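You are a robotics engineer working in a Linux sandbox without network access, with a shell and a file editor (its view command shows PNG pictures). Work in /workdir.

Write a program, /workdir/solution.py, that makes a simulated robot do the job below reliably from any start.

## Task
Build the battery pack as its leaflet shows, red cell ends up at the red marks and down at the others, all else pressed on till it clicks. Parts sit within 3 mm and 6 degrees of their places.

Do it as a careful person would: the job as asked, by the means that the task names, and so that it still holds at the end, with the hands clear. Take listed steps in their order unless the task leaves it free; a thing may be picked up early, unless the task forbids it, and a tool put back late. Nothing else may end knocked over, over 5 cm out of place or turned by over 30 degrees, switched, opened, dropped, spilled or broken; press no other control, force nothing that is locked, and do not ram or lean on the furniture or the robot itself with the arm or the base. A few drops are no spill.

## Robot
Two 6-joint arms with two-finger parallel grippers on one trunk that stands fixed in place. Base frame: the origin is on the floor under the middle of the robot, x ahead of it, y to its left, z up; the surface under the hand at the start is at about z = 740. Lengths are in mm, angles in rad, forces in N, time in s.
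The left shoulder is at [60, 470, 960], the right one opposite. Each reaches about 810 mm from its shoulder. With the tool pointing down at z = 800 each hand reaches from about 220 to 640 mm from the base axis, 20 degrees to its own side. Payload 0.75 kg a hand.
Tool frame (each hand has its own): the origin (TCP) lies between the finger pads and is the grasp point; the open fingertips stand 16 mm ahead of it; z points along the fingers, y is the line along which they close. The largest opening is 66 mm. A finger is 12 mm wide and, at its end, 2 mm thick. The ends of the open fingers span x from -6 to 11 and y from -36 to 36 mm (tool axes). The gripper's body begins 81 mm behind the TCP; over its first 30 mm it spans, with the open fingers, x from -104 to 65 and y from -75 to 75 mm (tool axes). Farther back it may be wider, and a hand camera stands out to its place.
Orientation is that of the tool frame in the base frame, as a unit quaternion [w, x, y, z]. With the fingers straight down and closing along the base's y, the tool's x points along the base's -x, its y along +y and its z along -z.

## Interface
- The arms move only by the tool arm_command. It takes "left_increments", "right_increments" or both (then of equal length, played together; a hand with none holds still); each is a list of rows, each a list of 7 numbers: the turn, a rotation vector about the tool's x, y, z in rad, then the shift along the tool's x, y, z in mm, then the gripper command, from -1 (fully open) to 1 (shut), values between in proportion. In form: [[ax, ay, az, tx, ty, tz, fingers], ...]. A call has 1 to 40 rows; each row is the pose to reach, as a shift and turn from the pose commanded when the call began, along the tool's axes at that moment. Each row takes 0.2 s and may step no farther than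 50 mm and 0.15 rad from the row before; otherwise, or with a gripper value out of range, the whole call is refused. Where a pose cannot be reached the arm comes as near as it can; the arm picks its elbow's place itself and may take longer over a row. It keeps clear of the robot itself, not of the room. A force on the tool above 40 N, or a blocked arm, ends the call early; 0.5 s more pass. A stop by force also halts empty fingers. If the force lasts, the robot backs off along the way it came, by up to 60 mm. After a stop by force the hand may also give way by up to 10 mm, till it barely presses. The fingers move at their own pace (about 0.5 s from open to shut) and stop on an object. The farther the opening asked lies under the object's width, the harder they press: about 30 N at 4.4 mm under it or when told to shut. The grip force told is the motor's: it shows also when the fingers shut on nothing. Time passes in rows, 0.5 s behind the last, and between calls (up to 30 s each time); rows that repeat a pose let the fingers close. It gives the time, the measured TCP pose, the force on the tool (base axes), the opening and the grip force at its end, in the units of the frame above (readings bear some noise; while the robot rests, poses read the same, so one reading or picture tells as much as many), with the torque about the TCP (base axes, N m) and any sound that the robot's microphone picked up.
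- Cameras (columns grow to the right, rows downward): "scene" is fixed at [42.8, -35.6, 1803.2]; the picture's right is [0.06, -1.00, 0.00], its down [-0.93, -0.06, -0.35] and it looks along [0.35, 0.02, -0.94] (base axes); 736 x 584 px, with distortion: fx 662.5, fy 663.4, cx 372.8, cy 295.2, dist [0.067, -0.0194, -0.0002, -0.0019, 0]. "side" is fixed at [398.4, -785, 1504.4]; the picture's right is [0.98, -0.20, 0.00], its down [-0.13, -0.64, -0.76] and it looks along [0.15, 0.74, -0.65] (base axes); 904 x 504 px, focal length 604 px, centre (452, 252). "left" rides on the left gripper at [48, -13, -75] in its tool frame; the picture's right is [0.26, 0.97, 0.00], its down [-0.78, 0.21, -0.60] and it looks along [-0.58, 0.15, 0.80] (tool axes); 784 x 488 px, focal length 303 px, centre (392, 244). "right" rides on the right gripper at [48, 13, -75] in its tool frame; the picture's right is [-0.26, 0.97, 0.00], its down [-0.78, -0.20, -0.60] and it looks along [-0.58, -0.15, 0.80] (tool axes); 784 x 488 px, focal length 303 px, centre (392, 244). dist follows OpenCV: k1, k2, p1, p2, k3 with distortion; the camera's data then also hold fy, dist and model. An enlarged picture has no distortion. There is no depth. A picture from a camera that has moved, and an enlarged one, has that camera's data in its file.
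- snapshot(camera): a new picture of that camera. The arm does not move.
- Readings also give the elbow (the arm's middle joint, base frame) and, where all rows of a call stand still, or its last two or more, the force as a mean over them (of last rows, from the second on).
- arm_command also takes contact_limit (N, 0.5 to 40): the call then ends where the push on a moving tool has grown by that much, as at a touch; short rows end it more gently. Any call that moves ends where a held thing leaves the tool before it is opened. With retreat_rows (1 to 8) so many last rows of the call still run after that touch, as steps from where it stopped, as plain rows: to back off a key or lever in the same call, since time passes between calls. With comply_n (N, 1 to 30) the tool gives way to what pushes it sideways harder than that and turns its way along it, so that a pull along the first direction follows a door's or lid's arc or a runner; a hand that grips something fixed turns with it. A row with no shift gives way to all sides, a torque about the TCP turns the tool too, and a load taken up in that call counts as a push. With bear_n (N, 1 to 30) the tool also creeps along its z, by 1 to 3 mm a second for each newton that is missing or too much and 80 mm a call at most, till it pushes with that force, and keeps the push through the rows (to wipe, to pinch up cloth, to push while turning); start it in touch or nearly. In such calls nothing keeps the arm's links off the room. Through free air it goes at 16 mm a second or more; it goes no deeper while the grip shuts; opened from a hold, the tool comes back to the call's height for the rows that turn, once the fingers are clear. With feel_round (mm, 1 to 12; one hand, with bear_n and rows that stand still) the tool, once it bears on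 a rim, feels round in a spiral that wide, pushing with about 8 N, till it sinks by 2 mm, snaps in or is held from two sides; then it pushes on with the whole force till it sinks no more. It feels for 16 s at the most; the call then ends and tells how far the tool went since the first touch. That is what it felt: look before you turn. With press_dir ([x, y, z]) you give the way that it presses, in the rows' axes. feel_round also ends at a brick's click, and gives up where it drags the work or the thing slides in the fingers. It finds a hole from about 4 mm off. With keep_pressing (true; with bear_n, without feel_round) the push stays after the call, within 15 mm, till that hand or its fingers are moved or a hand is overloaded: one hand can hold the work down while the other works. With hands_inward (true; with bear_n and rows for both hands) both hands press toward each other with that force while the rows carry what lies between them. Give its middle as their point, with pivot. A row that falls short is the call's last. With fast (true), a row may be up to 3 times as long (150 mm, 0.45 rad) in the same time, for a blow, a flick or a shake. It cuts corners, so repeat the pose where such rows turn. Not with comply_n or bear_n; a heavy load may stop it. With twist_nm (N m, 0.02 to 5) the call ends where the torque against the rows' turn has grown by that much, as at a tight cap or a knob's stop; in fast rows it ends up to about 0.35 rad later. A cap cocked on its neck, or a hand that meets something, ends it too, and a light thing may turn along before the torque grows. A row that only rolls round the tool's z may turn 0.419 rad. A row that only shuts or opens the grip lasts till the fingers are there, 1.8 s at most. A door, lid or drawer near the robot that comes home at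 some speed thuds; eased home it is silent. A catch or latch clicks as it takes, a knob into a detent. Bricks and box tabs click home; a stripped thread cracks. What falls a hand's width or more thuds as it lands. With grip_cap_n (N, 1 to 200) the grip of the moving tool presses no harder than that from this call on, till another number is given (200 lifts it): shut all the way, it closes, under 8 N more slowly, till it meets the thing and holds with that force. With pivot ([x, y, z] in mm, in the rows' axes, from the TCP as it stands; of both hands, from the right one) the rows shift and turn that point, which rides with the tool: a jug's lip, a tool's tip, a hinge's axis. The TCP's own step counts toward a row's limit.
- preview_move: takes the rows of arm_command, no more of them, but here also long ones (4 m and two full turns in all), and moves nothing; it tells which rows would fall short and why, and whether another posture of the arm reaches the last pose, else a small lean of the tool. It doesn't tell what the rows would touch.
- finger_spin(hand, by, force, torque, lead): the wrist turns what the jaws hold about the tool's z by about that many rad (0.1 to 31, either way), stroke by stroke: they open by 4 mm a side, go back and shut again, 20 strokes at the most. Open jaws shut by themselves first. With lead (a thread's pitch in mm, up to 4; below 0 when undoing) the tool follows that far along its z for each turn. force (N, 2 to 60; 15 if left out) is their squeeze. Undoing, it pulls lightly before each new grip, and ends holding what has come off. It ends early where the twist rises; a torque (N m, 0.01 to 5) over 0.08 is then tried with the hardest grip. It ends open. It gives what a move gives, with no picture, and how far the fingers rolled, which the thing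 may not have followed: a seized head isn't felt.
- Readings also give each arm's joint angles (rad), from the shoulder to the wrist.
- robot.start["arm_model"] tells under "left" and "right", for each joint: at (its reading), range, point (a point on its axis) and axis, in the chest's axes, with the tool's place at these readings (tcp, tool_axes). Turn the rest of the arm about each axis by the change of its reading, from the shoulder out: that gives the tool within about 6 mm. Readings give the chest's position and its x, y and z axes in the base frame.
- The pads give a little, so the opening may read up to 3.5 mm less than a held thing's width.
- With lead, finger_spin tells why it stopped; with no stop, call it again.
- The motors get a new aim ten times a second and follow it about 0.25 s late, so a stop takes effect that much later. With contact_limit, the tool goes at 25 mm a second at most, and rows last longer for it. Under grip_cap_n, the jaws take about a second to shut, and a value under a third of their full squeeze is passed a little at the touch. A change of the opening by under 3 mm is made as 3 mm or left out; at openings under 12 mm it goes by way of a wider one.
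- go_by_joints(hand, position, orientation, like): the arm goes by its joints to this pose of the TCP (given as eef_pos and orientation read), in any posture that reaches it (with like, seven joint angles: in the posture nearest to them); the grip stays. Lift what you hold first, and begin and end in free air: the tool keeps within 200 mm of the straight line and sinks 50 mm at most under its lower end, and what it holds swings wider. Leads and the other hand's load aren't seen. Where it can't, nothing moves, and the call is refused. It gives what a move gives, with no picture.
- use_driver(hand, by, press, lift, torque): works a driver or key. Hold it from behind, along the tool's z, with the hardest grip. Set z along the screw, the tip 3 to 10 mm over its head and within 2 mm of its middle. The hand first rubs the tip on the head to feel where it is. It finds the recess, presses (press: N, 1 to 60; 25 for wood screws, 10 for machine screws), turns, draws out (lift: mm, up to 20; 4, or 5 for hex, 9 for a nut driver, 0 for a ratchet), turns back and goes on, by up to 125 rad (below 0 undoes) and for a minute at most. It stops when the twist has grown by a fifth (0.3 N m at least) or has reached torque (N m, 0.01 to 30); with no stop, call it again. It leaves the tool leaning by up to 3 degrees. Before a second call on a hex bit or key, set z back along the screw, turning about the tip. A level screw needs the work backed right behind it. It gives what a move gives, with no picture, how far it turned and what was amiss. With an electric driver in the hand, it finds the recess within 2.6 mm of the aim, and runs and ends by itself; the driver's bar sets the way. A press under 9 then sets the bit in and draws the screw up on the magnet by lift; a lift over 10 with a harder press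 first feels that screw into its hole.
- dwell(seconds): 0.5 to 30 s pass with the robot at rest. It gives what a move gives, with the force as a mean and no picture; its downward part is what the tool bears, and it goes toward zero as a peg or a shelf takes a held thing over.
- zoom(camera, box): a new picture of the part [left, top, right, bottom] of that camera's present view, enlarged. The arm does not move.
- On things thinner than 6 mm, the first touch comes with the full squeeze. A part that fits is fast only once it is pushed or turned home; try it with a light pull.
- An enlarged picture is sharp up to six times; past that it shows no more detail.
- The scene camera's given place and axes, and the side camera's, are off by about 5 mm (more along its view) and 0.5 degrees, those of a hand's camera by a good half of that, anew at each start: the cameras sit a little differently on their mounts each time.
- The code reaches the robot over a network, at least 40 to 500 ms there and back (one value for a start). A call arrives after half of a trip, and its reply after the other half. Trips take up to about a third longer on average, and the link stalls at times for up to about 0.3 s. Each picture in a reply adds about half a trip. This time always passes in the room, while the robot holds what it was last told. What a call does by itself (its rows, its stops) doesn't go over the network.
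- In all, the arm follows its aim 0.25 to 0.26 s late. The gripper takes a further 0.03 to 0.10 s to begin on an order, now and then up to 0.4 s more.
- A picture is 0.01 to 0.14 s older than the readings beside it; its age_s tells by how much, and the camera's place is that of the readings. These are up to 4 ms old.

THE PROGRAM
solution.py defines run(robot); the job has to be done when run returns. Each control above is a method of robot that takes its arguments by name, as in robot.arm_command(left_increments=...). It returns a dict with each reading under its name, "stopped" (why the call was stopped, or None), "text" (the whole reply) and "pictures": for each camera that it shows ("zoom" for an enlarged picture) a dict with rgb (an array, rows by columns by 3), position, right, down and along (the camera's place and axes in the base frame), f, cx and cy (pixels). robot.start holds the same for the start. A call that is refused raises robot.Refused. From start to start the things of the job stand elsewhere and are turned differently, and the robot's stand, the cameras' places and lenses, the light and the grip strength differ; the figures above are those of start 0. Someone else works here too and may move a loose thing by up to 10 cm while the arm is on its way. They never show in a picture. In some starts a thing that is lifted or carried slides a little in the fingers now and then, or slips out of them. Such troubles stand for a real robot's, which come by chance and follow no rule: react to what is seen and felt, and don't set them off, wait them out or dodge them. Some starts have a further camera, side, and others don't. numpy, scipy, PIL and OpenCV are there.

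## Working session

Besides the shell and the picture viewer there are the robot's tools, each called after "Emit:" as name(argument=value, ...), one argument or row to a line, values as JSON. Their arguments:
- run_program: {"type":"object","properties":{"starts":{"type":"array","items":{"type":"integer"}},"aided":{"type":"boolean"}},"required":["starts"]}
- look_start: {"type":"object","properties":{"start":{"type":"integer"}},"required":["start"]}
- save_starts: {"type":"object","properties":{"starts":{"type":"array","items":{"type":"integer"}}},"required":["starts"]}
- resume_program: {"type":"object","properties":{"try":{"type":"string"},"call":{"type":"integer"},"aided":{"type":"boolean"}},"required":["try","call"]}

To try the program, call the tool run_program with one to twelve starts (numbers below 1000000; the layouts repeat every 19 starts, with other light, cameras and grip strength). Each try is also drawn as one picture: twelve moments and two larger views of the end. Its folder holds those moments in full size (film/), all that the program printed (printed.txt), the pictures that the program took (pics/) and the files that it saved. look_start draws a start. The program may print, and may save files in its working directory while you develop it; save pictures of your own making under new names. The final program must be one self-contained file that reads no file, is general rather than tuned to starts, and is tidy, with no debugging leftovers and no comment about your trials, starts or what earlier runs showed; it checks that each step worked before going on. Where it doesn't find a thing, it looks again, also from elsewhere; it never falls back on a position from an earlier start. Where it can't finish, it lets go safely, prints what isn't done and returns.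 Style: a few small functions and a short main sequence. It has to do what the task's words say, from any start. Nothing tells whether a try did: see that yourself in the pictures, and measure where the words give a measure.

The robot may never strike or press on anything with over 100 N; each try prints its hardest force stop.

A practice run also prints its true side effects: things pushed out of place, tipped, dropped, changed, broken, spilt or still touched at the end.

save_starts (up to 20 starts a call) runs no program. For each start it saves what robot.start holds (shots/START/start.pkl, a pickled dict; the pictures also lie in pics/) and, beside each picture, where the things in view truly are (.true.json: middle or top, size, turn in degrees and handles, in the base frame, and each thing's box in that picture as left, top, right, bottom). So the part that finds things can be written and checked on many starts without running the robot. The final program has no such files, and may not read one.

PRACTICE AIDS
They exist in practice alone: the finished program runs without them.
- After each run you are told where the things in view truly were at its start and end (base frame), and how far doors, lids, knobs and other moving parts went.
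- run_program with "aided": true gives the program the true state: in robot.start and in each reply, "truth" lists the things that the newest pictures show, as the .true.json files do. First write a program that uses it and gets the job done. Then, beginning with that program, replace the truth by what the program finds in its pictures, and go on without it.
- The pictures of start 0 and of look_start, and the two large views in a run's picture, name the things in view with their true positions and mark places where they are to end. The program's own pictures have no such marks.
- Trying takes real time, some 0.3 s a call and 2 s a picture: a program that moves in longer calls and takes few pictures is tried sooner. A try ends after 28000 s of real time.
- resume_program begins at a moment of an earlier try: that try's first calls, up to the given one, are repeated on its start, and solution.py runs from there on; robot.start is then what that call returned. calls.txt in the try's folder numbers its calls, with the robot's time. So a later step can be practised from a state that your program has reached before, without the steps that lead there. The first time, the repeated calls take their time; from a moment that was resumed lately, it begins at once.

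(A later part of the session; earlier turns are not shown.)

```bash
cd /workdir && cat src/h_work.py
```

```text
# ---------------------------------------------------------------- the job

class Job(Bench):
    """The moves that build the pack. Each raises a Setback where it finds that it has not worked."""

    carried = None

    def approach(self, choose):
        """Go over the part of the best plan and look at it, till the plan fits what is seen."""
        for _ in range(4):
            plan = choose()
            arm, thing, before, middle = plan.arm, plan.thing, plan.thing.T, plan.thing.middle()
            above = aimed(raised(overhead(plan.start @ plan.grip, thing.kind, plan.grip, self.room().ceiling), 15), middle)
            if plan.score == NEVER:
                arm = self.arms[int(middle[1] < 0)]
                above = facing(middle, arm.heading(middle), 35 * DEG, 0, 170)
            self.park(self.other(arm))
            arm.travel(above, self.heights())
            view = arm.look(middle, norm(thing.kind.size) / 2 + 25)
            if self.locate(thing, view) <= .45:
                thing.perched = False
                self.failed.append(plan.start @ plan.grip)
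                self.doubts.append(middle)
                raise Setback(f"the {thing.kind.name} is not where it was")
            change = between(before, thing.T, thing.kind.middle)
            if norm(change[:3]) < 6 * DEG and norm(change[3:]) < 5:
                if plan.score == NEVER:
                    raise Setback(f"the {thing.kind.name} is out of reach")
                return plan, inv(before) @ plan.start, view
        raise Setback(f"the {thing.kind.name} is not seen clearly")

    def take(self, choose):
        """Pick up a part. Gives the plan that it is held by."""
        plan, turn, view = self.approach(choose)
        arm, thing, kind, ceiling = plan.arm, plan.thing, plan.thing.kind, self.room().ceiling
        arm.opening = min(plan.width + 2 * PLAY, 66)
        arm.move(overhead(thing.T @ turn @ plan.grip, kind, plan.grip, ceiling - 20))
        arm.lower(thing.T @ turn @ plan.grip, stop=28)
        near = arm.look(thing.middle(), norm(kind.size) / 2 + 12)
        near.screen += shapes(self.things(thing))
        if refine([near], kind.shape, thing.T, thing.T, spread(3, 3))[1] < .35:
            raise Setback(f"the {kind.name} is gone")
        thing.T = refine([view, near], kind.shape, thing.T, thing.T, spread(3, 3))[0]
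        self.failed.append(thing.T @ turn @ plan.grip)
        if arm.lower(self.failed[-1], tolerance=1.5) > 3:
            raise Setback(f"the fingers do not get down to the {kind.name}")
        arm.set_fingers(0)
        plan.grip, self.carried, thing.perched = kind.squared(inv(thing.T @ turn) @ arm.tool()), plan, False
        arm.load = kind.shape.at(inv(plan.grip))
        self.check_hold(plan)
        arm.rise(overhead(arm.tool(), kind, plan.grip, ceiling)[2, 3] - arm.tool()[2, 3])
        self.check_hold(plan)
        self.failed.pop()
        return plan

    def check_hold(self, plan):
        if plan.arm.width() < 3:
            self.carried, plan.arm.load = None, NOTHING
            raise Setback(f"the {plan.thing.kind.name} is not in the fingers")
        plan.thing.T = plan.arm.tool() @ inv(plan.grip)

    def carry(self, plan):
        room = self.room(plan.thing)
        plan.arm.travel(overhead(plan.tool(), plan.thing.kind, plan.grip, room.ceiling), room.heights)
        self.check_hold(plan)

    def regrip(self, plan):
        """Check that a part can still reach its seat as it now lies in the fingers, and turn it where that is easier."""
        kind = plan.thing.kind
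        options = self.room(plan.thing).rate(kind.held_by([plan.grip], [plan.width], [0]), plan.end, slack=kind.drop + 3)
        scores = options.scores[self.arms.index(plan.arm), :, 0]
        if scores.max() == NEVER:
            raise Setback(f"the {kind.name} has slid too far in the fingers")
        best = 0 if scores[0] > scores.max() - 1 else scores.argmax()
        plan.end, plan.gap = options.poses[best], options.gaps[best, 0]
        return best > 0

    def let_go(self, plan):
        plan.arm.set_fingers(max(plan.width, plan.arm.width()) + 2 * PLAY)
        self.carried, plan.arm.load = None, NOTHING
        plan.arm.rise(max(self.room().ceiling - apply(plan.arm.tool(), TIP)[2], 40))
        plan.arm.set_fingers(NARROW)

    def lay_down(self, plan):
        """Put a held part on a free place."""
        arm, thing = plan.arm, plan.thing
        self.carry(plan)
        view, before = arm.look(thing.middle(), norm(thing.kind.size) / 2 + 15), thing.T
        if self.find_part([view], thing, in_fingers(arm.tool(), thing.T)) < .5:
            thing.T = before
        plan.grip = inv(thing.T) @ arm.tool()
        if arm.lower(raised(plan.tool(), -1.5), gate=1.5, tolerance=3) > 20:
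            self.failed.append(plan.tool())
            raise Setback(f"there is no room to lay down the {thing.kind.name}")
        thing.T = arm.tool() @ inv(plan.grip)
        self.let_go(plan)
        thing.T = shift(*between(plan.end, thing.T, thing.kind.middle)[3:5]) @ plan.end

    def watch(self, arm, thing, place, lookouts, count):
        """Views of a part and its place: by the hand that works there, and by the other one from so many lookouts."""
        watcher, spot, views = self.other(arm), (thing.middle() + place[:3, 3]) / 2, []
        radius = max(norm(spot - place[:3, 3]) + 25, .6 * norm(thing.kind.size), 42)
        for T in lookouts[:count]:
            watcher.travel(T, self.heights())
            views.append((watcher.look(spot, radius), arm.tool()))
        for view, tool in views * bool(self.carried):
            view.back = tool @ inv(arm.tool())
        lookouts[:count] = lookouts[:count][::-1]
        return [arm.look(spot, radius)] + [view for view, _ in views]

    def aim_at_seat(self, plan, lookouts, count):
        """See how the held part lies over its seat, and correct the plan by that."""
        arm, thing, seat = plan.arm, plan.thing, inv(self.holder.T) @ plan.end
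        for count, enough in ((count, .45), (2, .33)):
            views = self.watch(arm, thing, plan.end, lookouts, count)
            self.check_hold(plan)
            if self.sight(views, thing, in_fingers(arm.tool(), thing.T)) > enough:
                plan.end, plan.grip = self.holder.T @ seat, inv(thing.T) @ arm.tool()
                arm.load = thing.kind.shape.at(inv(plan.grip))
                return
        raise Setback(f"the {thing.kind.name} is not seen in the fingers")

    def descend(self, plan, lookouts, count):
        """Bring a held part down through the narrow places on its way, as far as it goes without force."""
        arm, kind = plan.arm, plan.thing.kind
        self.aim_at_seat(plan, lookouts, count)
        if self.regrip(plan):
            self.park(self.other(arm))
            self.carry(plan)
            lookouts[:] = self.lookouts(arm, plan.tool(), plan.thing, plan.end)
            self.aim_at_seat(plan, lookouts, count)
        for gate in kind.gates:
            if plan.height() > gate + 16:
                if arm.lower(plan.tool(), plan.nose(), gate + 10, gate) > gate + 16:
                    return
                self.aim_at_seat(plan, lookouts, count)
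            arm.lower(plan.tool(), plan.nose(), plan.gap if kind.drop else gate - 1, gate, kind.leeway)

    def insert(self, plan):
        """Bring a held part into its seat, pressing it home unless it is a cell."""
        arm, thing, kind, clicks = plan.arm, plan.thing, plan.thing.kind, self.link.clicks
        self.carry(plan)
        lookouts, lead = self.lookouts(arm, plan.tool(), thing, plan.end), kind.gates[-1]
        for attempt in range(6):
            self.descend(plan, lookouts, 2 if attempt > 1 or kind in (BOARD, LID) else 1)
            if kind is not CELL and self.link.clicks == clicks:
                self.aim_at_seat(plan, lookouts, 1)
                if plan.height() < lead + 2 and norm(arm.miss(plan.tool(), plan.nose())[3:5]) < (1.6 if kind is LID else 2.5):
                    arm.press(plan.tool(), TIP, 1 if kind is FUSE else 2.5)
            if self.link.clicks > clicks or plan.height() < (lead - 12 if kind is CELL else 2):
                break
            arm.rise(max(lead + 14 - plan.height(), 12))
        else:
            self.failed.append(plan.tool())
            raise Setback(f"the {kind.name} does not go in")
        self.let_go(plan)
        self.confirm(arm, thing, inv(self.holder.T) @ plan.end, lookouts, clicks)

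    def inspect(self, arm, thing, seat, lookouts, clicked):
        """See how far a part that was let go is off its seat, from a second place if it does not seem to be in it."""
        for count, enough in ((1, .4), (2, .25 if clicked else .4)):
            thing.T = place = self.holder.T @ seat
            thing.perched = self.sight(self.watch(arm, thing, place, lookouts, count), thing, in_seat(place)) > enough
            off = between(self.holder.T @ seat, thing.T, thing.kind.middle)
            if thing.perched and norm(off[:2]) < 5 * DEG and norm(off[3:]) < 2.2:
                return off
            arm.travel(aimed(raised(arm.tool(), 40), place[:3, 3]), self.heights())
        if not thing.perched or norm(off[:2]) > 15 * DEG or norm(off[3:5]) > 4:
            raise Setback(f"the {thing.kind.name} is not in its place")
        return off

    def push_home(self, thing):
        """Press on a part's top with an edge of the shut fingertips. Gives the arm that did it."""
        kind, room = thing.kind, self.room(thing)
        crown = thing.middle() + thing.T[:3, :3] @ kind.crown + Z * kind.size[2] / 2
        tools = [hand_pose(crown, heading * DEG, lean * DEG, roll) @ shift(-edge, 0, -TIP[2]) for heading, lean, (roll, edge)
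                 in itertools.product(range(-90, 91, 15), (15, 22, 30, 40), ((0, 8.65), (np.pi, -1.4)))]
        scores = room.rate(kind.held_by(inv(thing.T) @ tools, [0] * len(tools), [0] * len(tools)), thing.T, slack=3).scores[:, 0]
        if scores.max() == NEVER:
            raise Setback(f"the top of the {kind.name} is out of reach")
        a, i = np.unravel_index(scores.argmax(), scores.shape)
        arm, point = self.arms[a], apply(inv(tools[i]), crown)
        self.park(self.other(arm))
        arm.set_fingers(0)
        arm.travel(raised(tools[i], 40), self.heights())
        arm.lower(tools[i], point, 1, 1)
        arm.press(raised(tools[i], -8), point, 2.5)
        arm.rise(40)
        arm.set_fingers(NARROW)
        return arm

    def confirm(self, arm, thing, seat, lookouts, clicks):
        """Push on a part till it has clicked, or a cell till it is down, and count it as built."""
        for pushes in range(3):
            clicked = self.link.clicks > clicks
            off = self.inspect(arm, thing, seat, lookouts, clicked)
            if off[5] < 2.2 and (clicked or thing.kind is CELL) or pushes == 2 and (clicked or off[5] < 1.2):
                break
            if pushes == 2:
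                raise Setback(f"the {thing.kind.name} does not go home")
            arm = self.push_home(thing)
            lookouts = self.lookouts(arm, raised(arm.tool(), -40), thing, thing.T)
        if norm(off[:3] * [1, 1, thing.kind is not CELL]) > 6 * DEG or norm(off[3:]) > 3:
            print(f"the {thing.kind.name} is in, but does not seem to sit square")
        thing.T = self.holder.T @ seat
        self.loose.remove(thing)
        self.built.append(thing)
        self.level_pack()

    def clear_the_back(self):
        """Fetch the parts that the grown pack would bar the way to, and put back the holder if it had to go for that."""
        def aside(thing):
            seats = [self.site @ seat for kind, seat in STEPS if kind is thing.kind and thing in cut]
            there = Room(self.arms, self.survey.fixed).rate(thing.kind, seats[0], slack=thing.kind.drop) if seats else None
            return relay(thing, self.room(thing), self.barred(*(other for other in cut if other is not thing)), there)

        for _ in range(14):
            cut = self.cut_off()
            if cut:
                first = min(cut, key=lambda thing: len(self.blockers(thing)))
                things = [other for other in self.blockers(first) if other not in cut] or [first]
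                self.lay_down(self.take(lambda: max(map(aside, things), key=lambda plan: plan.score > NEVER)))
            elif norm(between(self.site, self.holder.T, HOLDER.middle) * [100, 100, 100, 1, 1, 1]) > 20:
                self.lay_down(self.take(lambda: self.plan([self.holder], self.site)))
            else:
                return
        raise Setback("the parts behind the holder do not come free")

    def fit(self, kind, seat):
        """Do one step of the leaflet, by way of a free place where no grip suits both ends."""
        def choose():
            things = [thing for thing in self.loose if thing.kind is kind]
            if not things:
                raise Setback(f"no {kind.name} is in sight")
            handy = ([thing for thing in things if thing.perched] or
                     [thing for thing in things if kind is not CELL or thing.T[2, 2] * seat[2, 2] > -.5] or things)
            plan = self.plan(handy, self.holder.T @ seat)
            return plan if plan.score > NEVER else max([plan] + self.make_way(plan.thing), key=lambda plan: plan.score)

        for _ in range(6):
            plan = self.take(choose)
            if plan.final:
                return self.insert(plan)
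            self.lay_down(plan)
        raise Setback(f"no grip suits the {kind.name}")

    def put_away(self):
        """Lay down what is held, and take both hands out of the way."""
        for arm in self.arms:
            if apply(arm.tool(), TIP)[2] < MAT + 120:
                if not self.carried or self.carried.arm is not arm:
                    arm.set_fingers(max(arm.opening, NARROW))
                arm.rise(MAT + 135 - apply(arm.tool(), TIP)[2])
        plan = self.carried
        if plan:
            self.park(self.other(plan.arm))
            kind, room = plan.thing.kind, self.room(plan.thing)
            places = room.free_places(kind, self.barred()) + [plan.start]
            options = room.rate(kind.held_by([plan.grip], [plan.width], [0]), places, slack=6)
            scores = options.scores[self.arms.index(plan.arm), :, 0]
            plan.end = options.poses[scores.argmax()] if scores.max() > NEVER else plan.start
            self.lay_down(plan)
        self.park(*self.arms)

    def persist(self, tries, action, *details):
        """Do something; after a setback, clear the hands, look over the table and try anew."""
        for attempt in range(tries):
            try:
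                if attempt:
                    self.put_away()
                if attempt and self.survey:
                    self.take_stock()
                return action(*details)
            except (Setback, self.robot.Refused) as setback:
                print("setback:", setback)
        raise Setback("too many setbacks")


def run(robot):
    job = Job(robot)
    try:
        job.persist(4, job.get_ready)
        job.persist(8, job.clear_the_back)
        for kind, seat in STEPS:
            job.persist(8, job.fit, kind, seat)
    except Setback:
        print("not done:", ", ".join(kind.name for kind, _ in STEPS[len(job.built):]))
    try:
        job.put_away()
    except (Setback, robot.Refused) as setback:
        print("the hands are not clear:", setback)
```

```bash
cd /workdir && cat src/a_geom.py src/b_fit.py src/c_parts.py
```

```text
import copy
import functools
import itertools

import cv2
import numpy as np
from scipy.linalg import block_diag
from scipy.optimize import least_squares, lsq_linear
from scipy.spatial import cKDTree
from scipy.spatial.transform import Rotation

# ---------------------------------------------------------------- poses (mm, rad)

X, Y, Z = np.eye(3)
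DEG = np.pi / 180
inv, norm = np.linalg.inv, np.linalg.norm


def pose(turn=(0, 0, 0), at=(0, 0, 0)):
    """A 4x4 pose from a rotation vector or matrix and a position."""
    turn = np.asarray(turn, float)
    T = np.eye(4)
    T[:3, :3] = cv2.Rodrigues(turn)[0] if turn.ndim == 1 else turn
    T[:3, 3] = at
    return T


def shift(x=0, y=0, z=0):
    return pose(at=(x, y, z))


def apply(T, points):
    return np.asarray(points, float) @ T[:3, :3].T + T[:3, 3]


def twist(T):
    """Rotation vector and position of a pose, as six numbers."""
    return np.r_[Rotation.from_matrix(T[:3, :3]).as_rotvec(), T[:3, 3]]


def untwist(v):
    return pose(v[:3], v[3:])


def adjoint(T):
    """The matrix that takes a small twist from the pose's own axes into the outer ones."""
    R = T[:3, :3]
    return np.block([[R, 0 * R], [np.cross(T[:3, 3], R.T).T, R]])


def unit(v):
    return v / (norm(v, axis=-1, keepdims=True) + 1e-12)


# ---------------------------------------------------------------- shapes

class Shape:
    """Convex solids (corners, planes, colour), and short pieces of the edges that a camera may see on them.

    A row of edges holds middle, direction, the two faces' normals, length and whether
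    the edge shows on the outline only (0), always (1) or off the outline only (2).
    """

    def __init__(self, edges, solids=()):
        self.edges, self.solids = edges, list(solids)

    def __add__(self, other):
        return Shape(np.vstack([self.edges, other.edges]), self.solids + other.solids)

    def at(self, T):
        edges = self.edges.copy()
        edges[:, :12] = (edges[:, :12].reshape(-1, 3) @ T[:3, :3].T).reshape(-1, 12)
        edges[:, :3] += T[:3, 3]
        return Shape(edges, [(apply(T, corners), planes @ inv(T), colour) for corners, planes, colour in self.solids])

    def dyed(self, colour):
        return Shape(self.edges, [(corners, planes, colour) for corners, planes, _ in self.solids])

    def corners(self):
        return np.vstack([corners for corners, _, _ in self.solids])


NOTHING = Shape(np.zeros((0, 14)))


def cut(a, b, n1, n2, crisp):
    """Edges from a to b, cut into pieces of about 2.5 mm."""
    length = norm(b - a, axis=1)
    count = np.ceil(length / 2.513).astype(int)
    i = np.repeat(np.arange(len(a)), count)
    t = np.concatenate([(np.arange(n) + .5) / n for n in count])[:, None]
    return np.c_[a[i] + t * (b - a)[i], unit(b - a)[i], n1[i], n2[i], length[i] / count[i], crisp[i]]


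def rect(w, d, z, r=0):
    """A rectangle at height z, its corners rounded by r."""
    arc = np.array([0, 30, 60, 90] if r else [0]) * DEG
    return np.array([[sx * (w / 2 - r) + r * np.cos(a + k * np.pi / 2),
                      sy * (d / 2 - r) + r * np.sin(a + k * np.pi / 2), z]
                     for k, (sx, sy) in enumerate([(1, 1), (-1, 1), (-1, -1), (1, -1)]) for a in arc])


def circle(diameter, z, n=24):
    a = np.arange(n) * 2 * np.pi / n
    return np.c_[diameter / 2 * np.cos(a), diameter / 2 * np.sin(a), np.full(n, z)]


def solid(*rings):
    """The convex solid through these rings, listed from the bottom up."""
    v = np.array(rings)
    nxt = np.roll(v, -1, 1)
    side = unit(np.cross(nxt[1:] - v[:-1], v[1:] - nxt[:-1]))
    cap = np.broadcast_to(Z, v[:1].shape)
    faces = np.concatenate([-cap, side, cap])
    a, b, n1, n2 = (np.concatenate(pair).reshape(-1, 3) for pair in (
        (v, v[:-1]), (nxt, v[1:]), (faces[:-1], side), (faces[1:], np.roll(side, 1, 1))))
    normals = np.vstack([side.reshape(-1, 3), -Z, Z])
    corners = v.reshape(-1, 3)
    planes = np.c_[normals, -(corners @ normals.T).max(0)]
    return Shape(cut(a, b, n1, n2, (n1 * n2).sum(1) < .75), [(corners, planes, None)])


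def box(w, d, z0, z1, r=0, creased=True):
    """A block with edges rounded by r; if creased, these show inside its outline too."""
    if not r:
        return solid(rect(w, d, z0), rect(w, d, z1))
    steps = [(r * (1 - np.sin(a)), r * (1 - np.cos(a))) for a in np.array([10, 45, 90]) * DEG]
    heights = [(i, z0 + h) for i, h in steps] + [(i, z1 - h) for i, h in steps[::-1]]
    creases = box(w - .58 * r, d - .58 * r, z0 + .29 * r, z1 - .29 * r).edges
    creases[:, 13] = 2
    return solid(*[rect(w - 2 * i, d - 2 * i, z, r - i) for i, z in heights]) + (Shape(creases) if creased else NOTHING)


def rod(*levels, n=24):
    """A round solid from (diameter, height) pairs."""
    return solid(*[circle(diameter, z, n) for diameter, z in levels])


def mark(ring):
    """The outline of a hole or a print on a face that looks up."""
    up = np.broadcast_to(Z, ring.shape)
    return Shape(cut(ring, np.roll(ring, -1, 0), up, up, np.ones(len(ring))))


def row(shape, *places):
    return sum((shape.at(shift(*place)) for place in places), NOTHING)


def hidden(points, eye, solids, grow=-.15):
    """Which points have one of the solids between them and the eye."""
    out = np.zeros(len(points), bool)
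    for _, planes, _ in solids:
        here = points @ planes[:, :3].T + planes[:, 3] - grow
        slope = planes[:, :3] @ eye + planes[:, 3] - grow - here
        t = -here / np.where(abs(slope) < 1e-9, 1e-9, slope)
        out |= np.where(slope < 0, t, 0).max(1).clip(0) < np.where(slope >= 0, t, 1).min(1).clip(None, 1)
    return out


# ---------------------------------------------------------------- fitting shapes to pictures

class View:
    """A picture, its camera's pose, and what may stand in the way. Back takes a held part to where it was at the time."""

    back = np.eye(4)

    def __init__(self, picture, T=None, screen=NOTHING):
        self.rgb, self.f = picture["rgb"], picture["f"]
        self.centre = np.array([picture["cx"], picture["cy"]]) - .5
        self.size = np.array(self.rgb.shape[1::-1])
        self.T = camera_pose(picture) if T is None else T
        self.screen = screen
        self.tone = cv2.GaussianBlur(np.log(self.rgb.astype(np.float32) + 25), (0, 0), 1.0)

    def around(self, point, radius):
        """The part of the view within so many millimetres of a point."""
        uv, r = self.project(point), radius * self.scale(point)
        low = (uv - r).clip(0, self.size - 16).astype(int)
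        high = (uv + r).clip(low + 16, self.size).astype(int)
        cx, cy = self.centre + .5 - low
        return View(dict(rgb=self.rgb[low[1]:high[1], low[0]:high[0]], f=self.f, cx=cx, cy=cy), self.T, self.screen)

    def project(self, points):
        local = apply(inv(self.T), points)
        return local[..., :2] / local[..., 2:].clip(1) * self.f + self.centre

    def cast(self, uv, height):
        """Where the rays through these pixels meet a level plane."""
        uv = np.asarray(uv, float)
        rays = np.concatenate([(uv - self.centre) / self.f, np.ones_like(uv[..., :1])], -1) @ self.T[:3, :3].T
        return self.T[:3, 3] + rays * (height - self.T[2, 3]) / rays[..., 2:]

    def scale(self, point):
        """Pixels per millimetre at a point."""
        return self.f / max(apply(inv(self.T), point)[2], 1)

    def paint(self, shape):
        """For each pixel, the number of the shape's solid that it shows, or -1."""
        canvas = np.full(self.size[::-1], -1, np.int16)
        for i in np.argsort([corners[:, 2].max() for corners, _, _ in shape.solids]):
            hull = cv2.convexHull(self.project(shape.solids[i][0]).clip(-9999, 9999).astype(np.float32))
            cv2.fillConvexPoly(canvas, hull.round().astype(np.int32), int(i))
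        return canvas

    def edges(self, shape, T, screen=NOTHING):
        """The edge pieces in sight: point on the shape, pixel, normal, length in pixels."""
        e, eye = shape.edges, apply(inv(T), self.T[:3, 3])
        sight = unit(eye - e[:, :3])
        a, b = (sight * e[:, 6:9]).sum(1), (sight * e[:, 9:12]).sum(1)
        e = e[((a * b < 0) & (e[:, 13] < 2)) | ((e[:, 13] > 0) & (np.minimum(a, b) > .1 * e[:, 13]))]
        uv = self.project(apply(T, e[:, :3]))
        along = self.project(apply(T, e[:, :3] + e[:, 3:6] * e[:, 12:13])) - uv
        keep = ((uv > 3) & (uv < self.size - 4)).all(1)
        keep[keep] = ~hidden(e[keep, :3], eye, shape.solids)
        keep[keep] = ~hidden(apply(T, e[keep, :3]), self.T[:3, 3], self.screen.solids + screen.solids, .1)
        return e[keep, :3], uv[keep], unit(along[keep]) @ [[0, 1], [-1, 0]], norm(along[keep], axis=1)

    def nearest_edge(self, uv, normal, length, reach):
        """How far along each normal the likeliest edge lies, and how clear it is (0 to 1)."""
        steps = np.arange(-np.ceil(reach) - 2, np.ceil(reach) + 3)
        across = uv[:, None] + steps[:, None] * normal[:, None]
        along = (normal @ [[0, -1], [1, 0]] * length[:, None])[:, None]
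        profile = sum(cv2.remap(self.tone, (across + k * along).astype(np.float32), None, cv2.INTER_LINEAR,
                                borderMode=cv2.BORDER_REPLICATE) for k in np.linspace(-.4, .4, 5)) / 5
        slope = norm(profile[:, 2:] - profile[:, :-2], axis=2)
        before, peak, after = slope[:, :-2], slope[:, 1:-1], slope[:, 2:]
        clear = peak ** 2 / (peak ** 2 + .1 ** 2) * (peak >= np.maximum(before, after))
        offset = steps[2:-2] + ((before - after) / np.minimum(before - 2 * peak + after, -1e-6) / 2).clip(-1, 1)
        best = (clear * peak ** .25 * np.exp(-(offset / reach) ** 2)).argmax(1)
        rows = np.arange(len(uv))
        return offset[rows, best], clear[rows, best]

    def edge_maps(self, shrink):
        """How clearly an edge with each of eight normals shows, in a picture so much smaller."""
        tone = cv2.resize(self.tone, None, fx=1 / shrink, fy=1 / shrink, interpolation=cv2.INTER_AREA)
        gx, gy = (cv2.Sobel(tone, cv2.CV_32F, i, 1 - i) / 4 for i in (1, 0))
        xx, xy, yy = ((a * b).sum(2) for a, b in ((gx, gx), (gx, gy), (gy, gy)))
        maps = [((xx - yy) * np.cos(2 * a) + 2 * xy * np.sin(2 * a) - .4 * (xx + yy)).clip(0) / (xx + yy + .02)
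                for a in np.arange(8) * np.pi / 8]
        return [cv2.GaussianBlur(m.astype(np.float32), (0, 0), 1.0) for m in maps]


def camera_pose(picture):
    axes = np.c_[picture["right"], picture["down"], picture["along"]]
    return pose(Rotation.from_matrix(axes).as_matrix(), picture["position"])


def spread(turn, slide, axes=np.eye(3)):
    """Information matrix for a pose known to so many degrees and millimetres about and along these axes."""
    A = np.kron(np.eye(2), axes)
    return A @ np.diag(1 / np.r_[np.ones(3) * turn * DEG, np.ones(3) * slide] ** 2) @ A.T


def own_axes(info, T):
    A = np.kron(np.eye(2), T[:3, :3])
    return A.T @ info @ A


class Match:
    """The edge pieces of a shape, paired with the edges that a view shows within some millimetres of them."""

    def __init__(self, view, shape, T, reach, screen=NOTHING):
        self.view, (self.points, uv, self.normal, self.length) = view, view.edges(shape, T, screen)
        if len(uv):
            self.scale = view.scale(apply(T, self.points.mean(0)))
            self.reach = max(reach * self.scale, 2.5)
            offset, self.clear = view.nearest_edge(uv, self.normal, self.length, self.reach)
            self.target = (uv * self.normal).sum(1) + offset

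    def weigh(self, T):
        """What the pairs tell of a pose: information, pull, length of edges met and of all edges."""
        if len(self.points) < 6:
            return np.zeros((6, 6)), np.zeros(6), 0, 1e-6
        local, normal, sigma = inv(self.view.T) @ T, self.normal, .4 + .1 * self.scale
        p = apply(local, self.points)
        miss = self.target - (self.view.project(apply(T, self.points)) * normal).sum(1)
        grad = np.c_[normal, -(normal * p[:, :2]).sum(1) / p[:, 2]] * self.view.f / p[:, 2:] @ local[:3, :3]
        J, met = np.c_[np.cross(self.points, grad), grad], self.clear * self.length / self.scale
        w = met / 5 / sigma ** 2 / (1 + (miss / (.4 * self.reach)) ** 2) ** 2
        return J.T @ (J * w[:, None]), J.T @ (miss * w), met @ np.exp(-(miss / (2 * sigma)) ** 2), self.length.sum() / self.scale


def refine(views, shape, T, prior, info, reaches=(2.5, 1.6, 1, .6, .4)):
    """Pull a shape's pose onto the edges in the views. Gives pose, share of edges found, information."""
    info = own_axes(info, prior)
    for reach in reaches:
        matches = [Match(view, shape, T, reach) for view in views]
        for _ in range(3):
            seen, pull, met, total = map(sum, zip(*(match.weigh(T) for match in matches)))
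            T = T @ untwist(np.linalg.solve(seen + info, pull - info @ twist(inv(prior) @ T)))
    return T, met / max(total, 40), seen


def best_fit(fits, habit=0):
    """The fit that finds most of its edges; the first one is favoured by habit."""
    return max(enumerate(fits), key=lambda item: item[1][1] + habit * (item[0] == 0))[1]


def line_up(views, pair, priors):
    """Fit two things to views from several places; all cameras but the first may be a little off.

    Priors hold a pose and an information matrix for each thing. Gives the share of the second
    thing's edges that is found in the view that suits it least.
    """
    def placed(i, k):
        return views[k].back @ pair[i].T if i else pair[i].T

    free = pair + views[1:]
    priors = priors + [(view.T, spread(.35, 1.5)) for view in views[1:]]
    infos, slots = [own_axes(info, T) for T, info in priors], np.eye(6 * len(free)).reshape(len(free), 6, -1)
    for reach in (3, 2.2, 1.6, 1, .6, .4):
        matches = {(i, k): Match(view, thing.kind.shape, placed(i, k), reach, pair[1 - i].kind.shape.at(placed(1 - i, k)))
                   for i, thing in enumerate(pair) for k, view in enumerate(views)}
        for _ in range(3):
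            known, shares = block_diag(*infos), []
            pulls = -known @ np.concatenate([twist(inv(T) @ item.T) for item, (T, _) in zip(free, priors)])
            for (i, k), match in matches.items():
                seen, pull, met, total = match.weigh(placed(i, k))
                A = slots[i] - (k > 0) * adjoint(inv(placed(i, k)) @ views[k].T) @ slots[k + 1]
                known, pulls = known + A.T @ seen @ A, pulls + A.T @ pull
                shares += [(met + 10) / (total + 20)] * i
            for item, step in zip(free, np.linalg.solve(known, pulls).reshape(-1, 6)):
                item.T = item.T @ untwist(step)
    return min(shares)


def sweep(views, shape, guesses, radius, count, axes=(X, Y)):
    """Slide guessed poses along two axes by up to radius. Gives the few that suit all the views best."""
    middle = apply(guesses[0], shape.edges[:, :3].mean(0))
    steps = np.linspace(-radius, radius, 2 * int(min(radius * 1.5, 80)) + 1)
    offsets = np.dstack(np.meshgrid(steps, steps)) @ np.array(axes)
    scores = np.zeros((len(guesses), len(steps), len(steps)), np.float32)
    for view in views:
        shrink = max(view.scale(middle) / 2, 1)
        moves = ((view.project(middle + offsets) - view.project(middle)) / shrink).clip(-200, 200)
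        r = int(abs(moves).max()) + 1
        maps = [np.pad(m, r + 1) for m in view.edge_maps(shrink)]
        for total, T in zip(scores, guesses):
            _, uv, normal, length = view.edges(shape, T)
            kinds = np.round(np.arctan2(normal[:, 1], normal[:, 0]) * 8 / np.pi).astype(int) % 8
            weights, score = length / (length.sum() + 20 * view.scale(middle)), np.zeros((2 * r + 1,) * 2, np.float32)
            for (u, v), kind, w in zip(np.round((uv + .5) / shrink + .5).astype(int), kinds, np.float32(weights)):
                score += w * maps[kind][v:v + 2 * r + 1, u:u + 2 * r + 1]
            total += cv2.remap(score, np.float32(moves + r), None, cv2.INTER_LINEAR)
    tops = np.argwhere(scores >= [cv2.dilate(total, np.ones((5, 5))) for total in scores])
    return [pose(at=offsets[i, j]) @ guesses[k] for k, i, j in tops[np.argsort(-scores[tuple(tops.T)])[:count]]]
# ---------------------------------------------------------------- the parts

TABLE, MAT = 740, 751
TIP = np.array([3.6, 0, 16])  # middle of the fingertips' edge, in the tool frame
UPRIGHT, ON_HEAD = np.eye(4), pose(X * np.pi)
ON_X, ON_Y = pose(Y * np.pi / 2), pose(X * np.pi / 2)


class Kind:
    """A kind of part: its shape, how it can lie, the turns that leave it alike, and how it can be held.

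    A pinch is a point between two faces, their normal and their distance.
    Gates are the heights over its seat where its way narrows, leeway how far off it may meet them,
    drop how high over the seat it may be let go, and stand how high the tray holds it. Crown is where a finger may
    push on it, from the middle of its top.
    """

    def __init__(self, name, shape, colour, rests, turns=1, pinches=(), gates=(), leeway=1, drop=0, stand=0, crown=(0, 0, 0)):
        self.name, self.shape, self.colour, self.rests = name, shape, colour, rests
        self.gates, self.leeway, self.drop, self.stand, self.crown = gates, leeway, drop, stand, crown
        self.stable = [rest for rest in rests if abs(rest[2, 2]) < .5 or turns != 2]
        self.corners = shape.corners()
        self.middle = (self.corners.min(0) + self.corners.max(0)) / 2
        self.size = np.ptp(self.corners, axis=0)
        self.turns = np.array([pose(Z * 2 * np.pi * k / turns) for k in range(turns)])
        grips = []
        for (point, axis, width), pitch, side, depth in itertools.product(
                pinches, np.arange(0, 360, 7.5) * DEG, (1, -1), (5, 2.5, 0, -2)):
            ahead = pose(axis * pitch)[:3, :3] @ np.roll(axis, 1)
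            R = np.c_[np.cross(side * axis, ahead), side * axis, ahead]
            grips.append((pose(R, point + depth * ahead - R @ TIP), width, depth))
        self.grips, self.widths, self.depths = (np.array([grip[i] for grip in grips]) for i in range(3))
        self.merits = self.depths / 10

    def held_by(self, grips, widths, merits):
        """The same kind with other grips."""
        kind = copy.copy(self)
        kind.grips, kind.widths, kind.merits = np.array(grips), np.array(widths), np.array(merits)
        return kind

    def askew(self, T):
        """The same kind with all grips that catch a part lying at T, also those that meet it off square."""
        top, sets = apply(T, self.corners)[:, 2].max(), []
        pivots = np.array([pose(at=TIP - depth * Z) for depth in self.depths])
        for a, b in itertools.product(np.arange(-30, 31, 10) * DEG, repeat=2):
            grips, off = self.grips @ pivots @ pose((a, 0, b)) @ inv(pivots), np.hypot(a, b)
            up = T[2] @ grips
            upper_tip = up @ np.r_[TIP, 1] + abs(up[:, 1]) * self.widths / 2
            keep = (up[:, 2] < -.2) & (abs(up[:, 1]) < .4) & (upper_tip < top - 2) & (off < 37 * DEG)
            sets.append((grips[keep], self.widths[keep] + 2 * round(6 * off), self.merits[keep] - 2.5 * off))
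        return self.held_by(*map(np.concatenate, zip(*sets)))

    def squared(self, grip):
        """A grip as it is once the fingers have shut: square on the faces, with the part midway between them."""
        axes = (self.turns[:, None] @ self.grips)[..., :3, 1].reshape(-1, 3)
        axis, tip = axes[(axes @ grip[:3, 1]).argmax()], apply(grip, TIP)
        return pose(np.cross(grip[:3, 1], axis), tip + axis * ((self.middle - tip) @ axis)) @ pose(at=-tip) @ grip

    def nearest_turn(self, T, like):
        """Of the poses that look the same as T, the one nearest to another."""
        poses = T @ self.turns
        return poses[(poses[:, :3, :3] * like[:3, :3]).sum((1, 2)).argmax()]

    def lying(self, turn, x, y, ground):
        """The pose with this turn that has its middle over (x, y) and rests on the ground."""
        middle = apply(turn, self.middle)
        return shift(x - middle[0], y - middle[1], ground - apply(turn, self.corners)[:, 2].min()) @ turn


def plug(name, colour, body, pins, prints=NOTHING):
    """A small block with pins under it."""
    (w, d, h), lead = np.ptp(body.corners(), axis=0).round(1), -pins.corners()[:, 2].min()
    pinches = [(Z * h / 2, X, w), (Z * h / 2, Y, d), (Z * (h - lead) / 2, Z, h + lead)]
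    return Kind(name, body.dyed(colour) + pins + prints, colour, (ON_X, ON_Y, UPRIGHT, ON_HEAD), 2, pinches, [lead], .6)


def blades(apart, width):
    blade = solid(rect(.5, .55 * width, -8), rect(1.2, width, -6), rect(1.2, width, 0))
    return row(blade, (apart / 2,), (-apart / 2,))


def socket(x, colour, apart, width):
    mouths = row(mark(rect(3.65, width + 2.3, 12.1)), (apart / 2,), (-apart / 2,))
    return (box(21.1, 21.1, 1.6, 12.1).dyed(colour) + mouths).at(shift(x))


POSTS = (-57, 10), (57, -4)
HOLES = [(21 * i, y) for i in range(-2, 3) for y in (-10.5, 10.5)]
HOLDER = Kind("holder", box(130, 54, 0, 44.7, 3).dyed("black") + row(mark(circle(20.2, 44.7)), *HOLES)
              + row(mark(rect(8.85, 5.2, 44.9)), *[(21 * i, -23.2) for i in range(-2, 3)])
              + mark(rect(88.5, 23, 27.2)).at(shift(z=21.8) @ ON_Y)
              + row(rod((7.75, 44.7), (7.75, 70)) + rod((3.75, 70), (3.75, 74.8), (1.5, 76.2), n=12), *POSTS),
              "black", [UPRIGHT], 1, [(Z * 34, Y, 54)])
CELL = Kind("cell", rod((16.8, -32.5), (18.4, -31.7), (18.4, 22.6)).dyed("green") + mark(circle(13.2, 32.5)).at(ON_HEAD)
            + rod((18.5, 22.6), (18.5, 31.8), (16.9, 32.6)).dyed("red") + mark(circle(7.4, 32.7, 12)),
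            "green", [UPRIGHT, ON_HEAD, ON_Y], 24, [(Z * z, X, 18.4) for z in (-22, 0, 22)], [40], drop=22)
BOARD = Kind("board", box(122.2, 43.8, 0, 1.6) + row(mark(circle(4.9, 1.6, 12)), *POSTS)
             + socket(-34, "yellow", 8.9, 5.2) + socket(0, "black", 12, 8) + socket(34, "white", 8, 4.2),
             "yellow", [UPRIGHT], 1, [(Z * 10.5, Y, 21)], [6.2], .8, stand=10)
FUSE = plug("fuse", "yellow", box(19, 10.2, 0, 13, 1), blades(8.9, 5.2))
BLOCK = plug("terminal block", "black", box(26, 30, 0, 21, 1), blades(12, 8), row(mark(rect(2, 22.4, 21)), (-8,), (0,), (8,)))
GAUGE = plug("gauge", "white", box(16, 24, 0, 20, 1), blades(8, 4.2),
             row(mark(rect(7.2, 3.2, 20)), *[(0, y) for y in (-7.5, -2.5, 2.5, 7.5)]))
BUTTON = plug("button", "black", box(14, 22, 0, 10, 1.25, False),
              solid(rect(3.8, 9.8, -7), rect(6, 12, -5.9), rect(6, 12, 0)).dyed("black"))
ROUND_WINDOWS = (row(box(130, 10.6, 0, 56.4), (0, 21.8), (0, -21.8)) + box(50.5, 33, 0, 56.4).at(shift(-39.75))
                 + box(10.3, 33, 0, 56.4).at(shift(19.65)) + box(21.8, 33, 0, 56.4).at(shift(54.1)))
LID = Kind("lid", Shape(box(130, 54.2, 0, 56.4).edges, ROUND_WINDOWS.solids).dyed("yellow")
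           + row(box(79.2, 4.7, 56.4, 60.2), (0, 22.4), (0, -22.4))
           + mark(rect(29, 33, 56.4)) + row(mark(rect(18.4, 27.4, 56.4)), (34,)) + row(mark(rect(6.4, 13.4, 56.4)), (54,), (-54,))
           + row(mark(rect(60.4, 2.9, 27.2)).at(ON_Y), *[(0, 0, z) for z in (11.5, 16.5, 21.5)]),
           "yellow", [UPRIGHT], 1, [(Z * 46, Y, 54)], [30, 5.5, 1], .8, crown=(-26, 0, -3.8))
LID.merits += ((LID.grips @ [48, 0, -75, 1])[:, 2] - 130).clip(None, 0) / 20  # the hand's camera has to see into the windows
PARTS = LID, BOARD, CELL, BLOCK, FUSE, GAUGE, BUTTON
```

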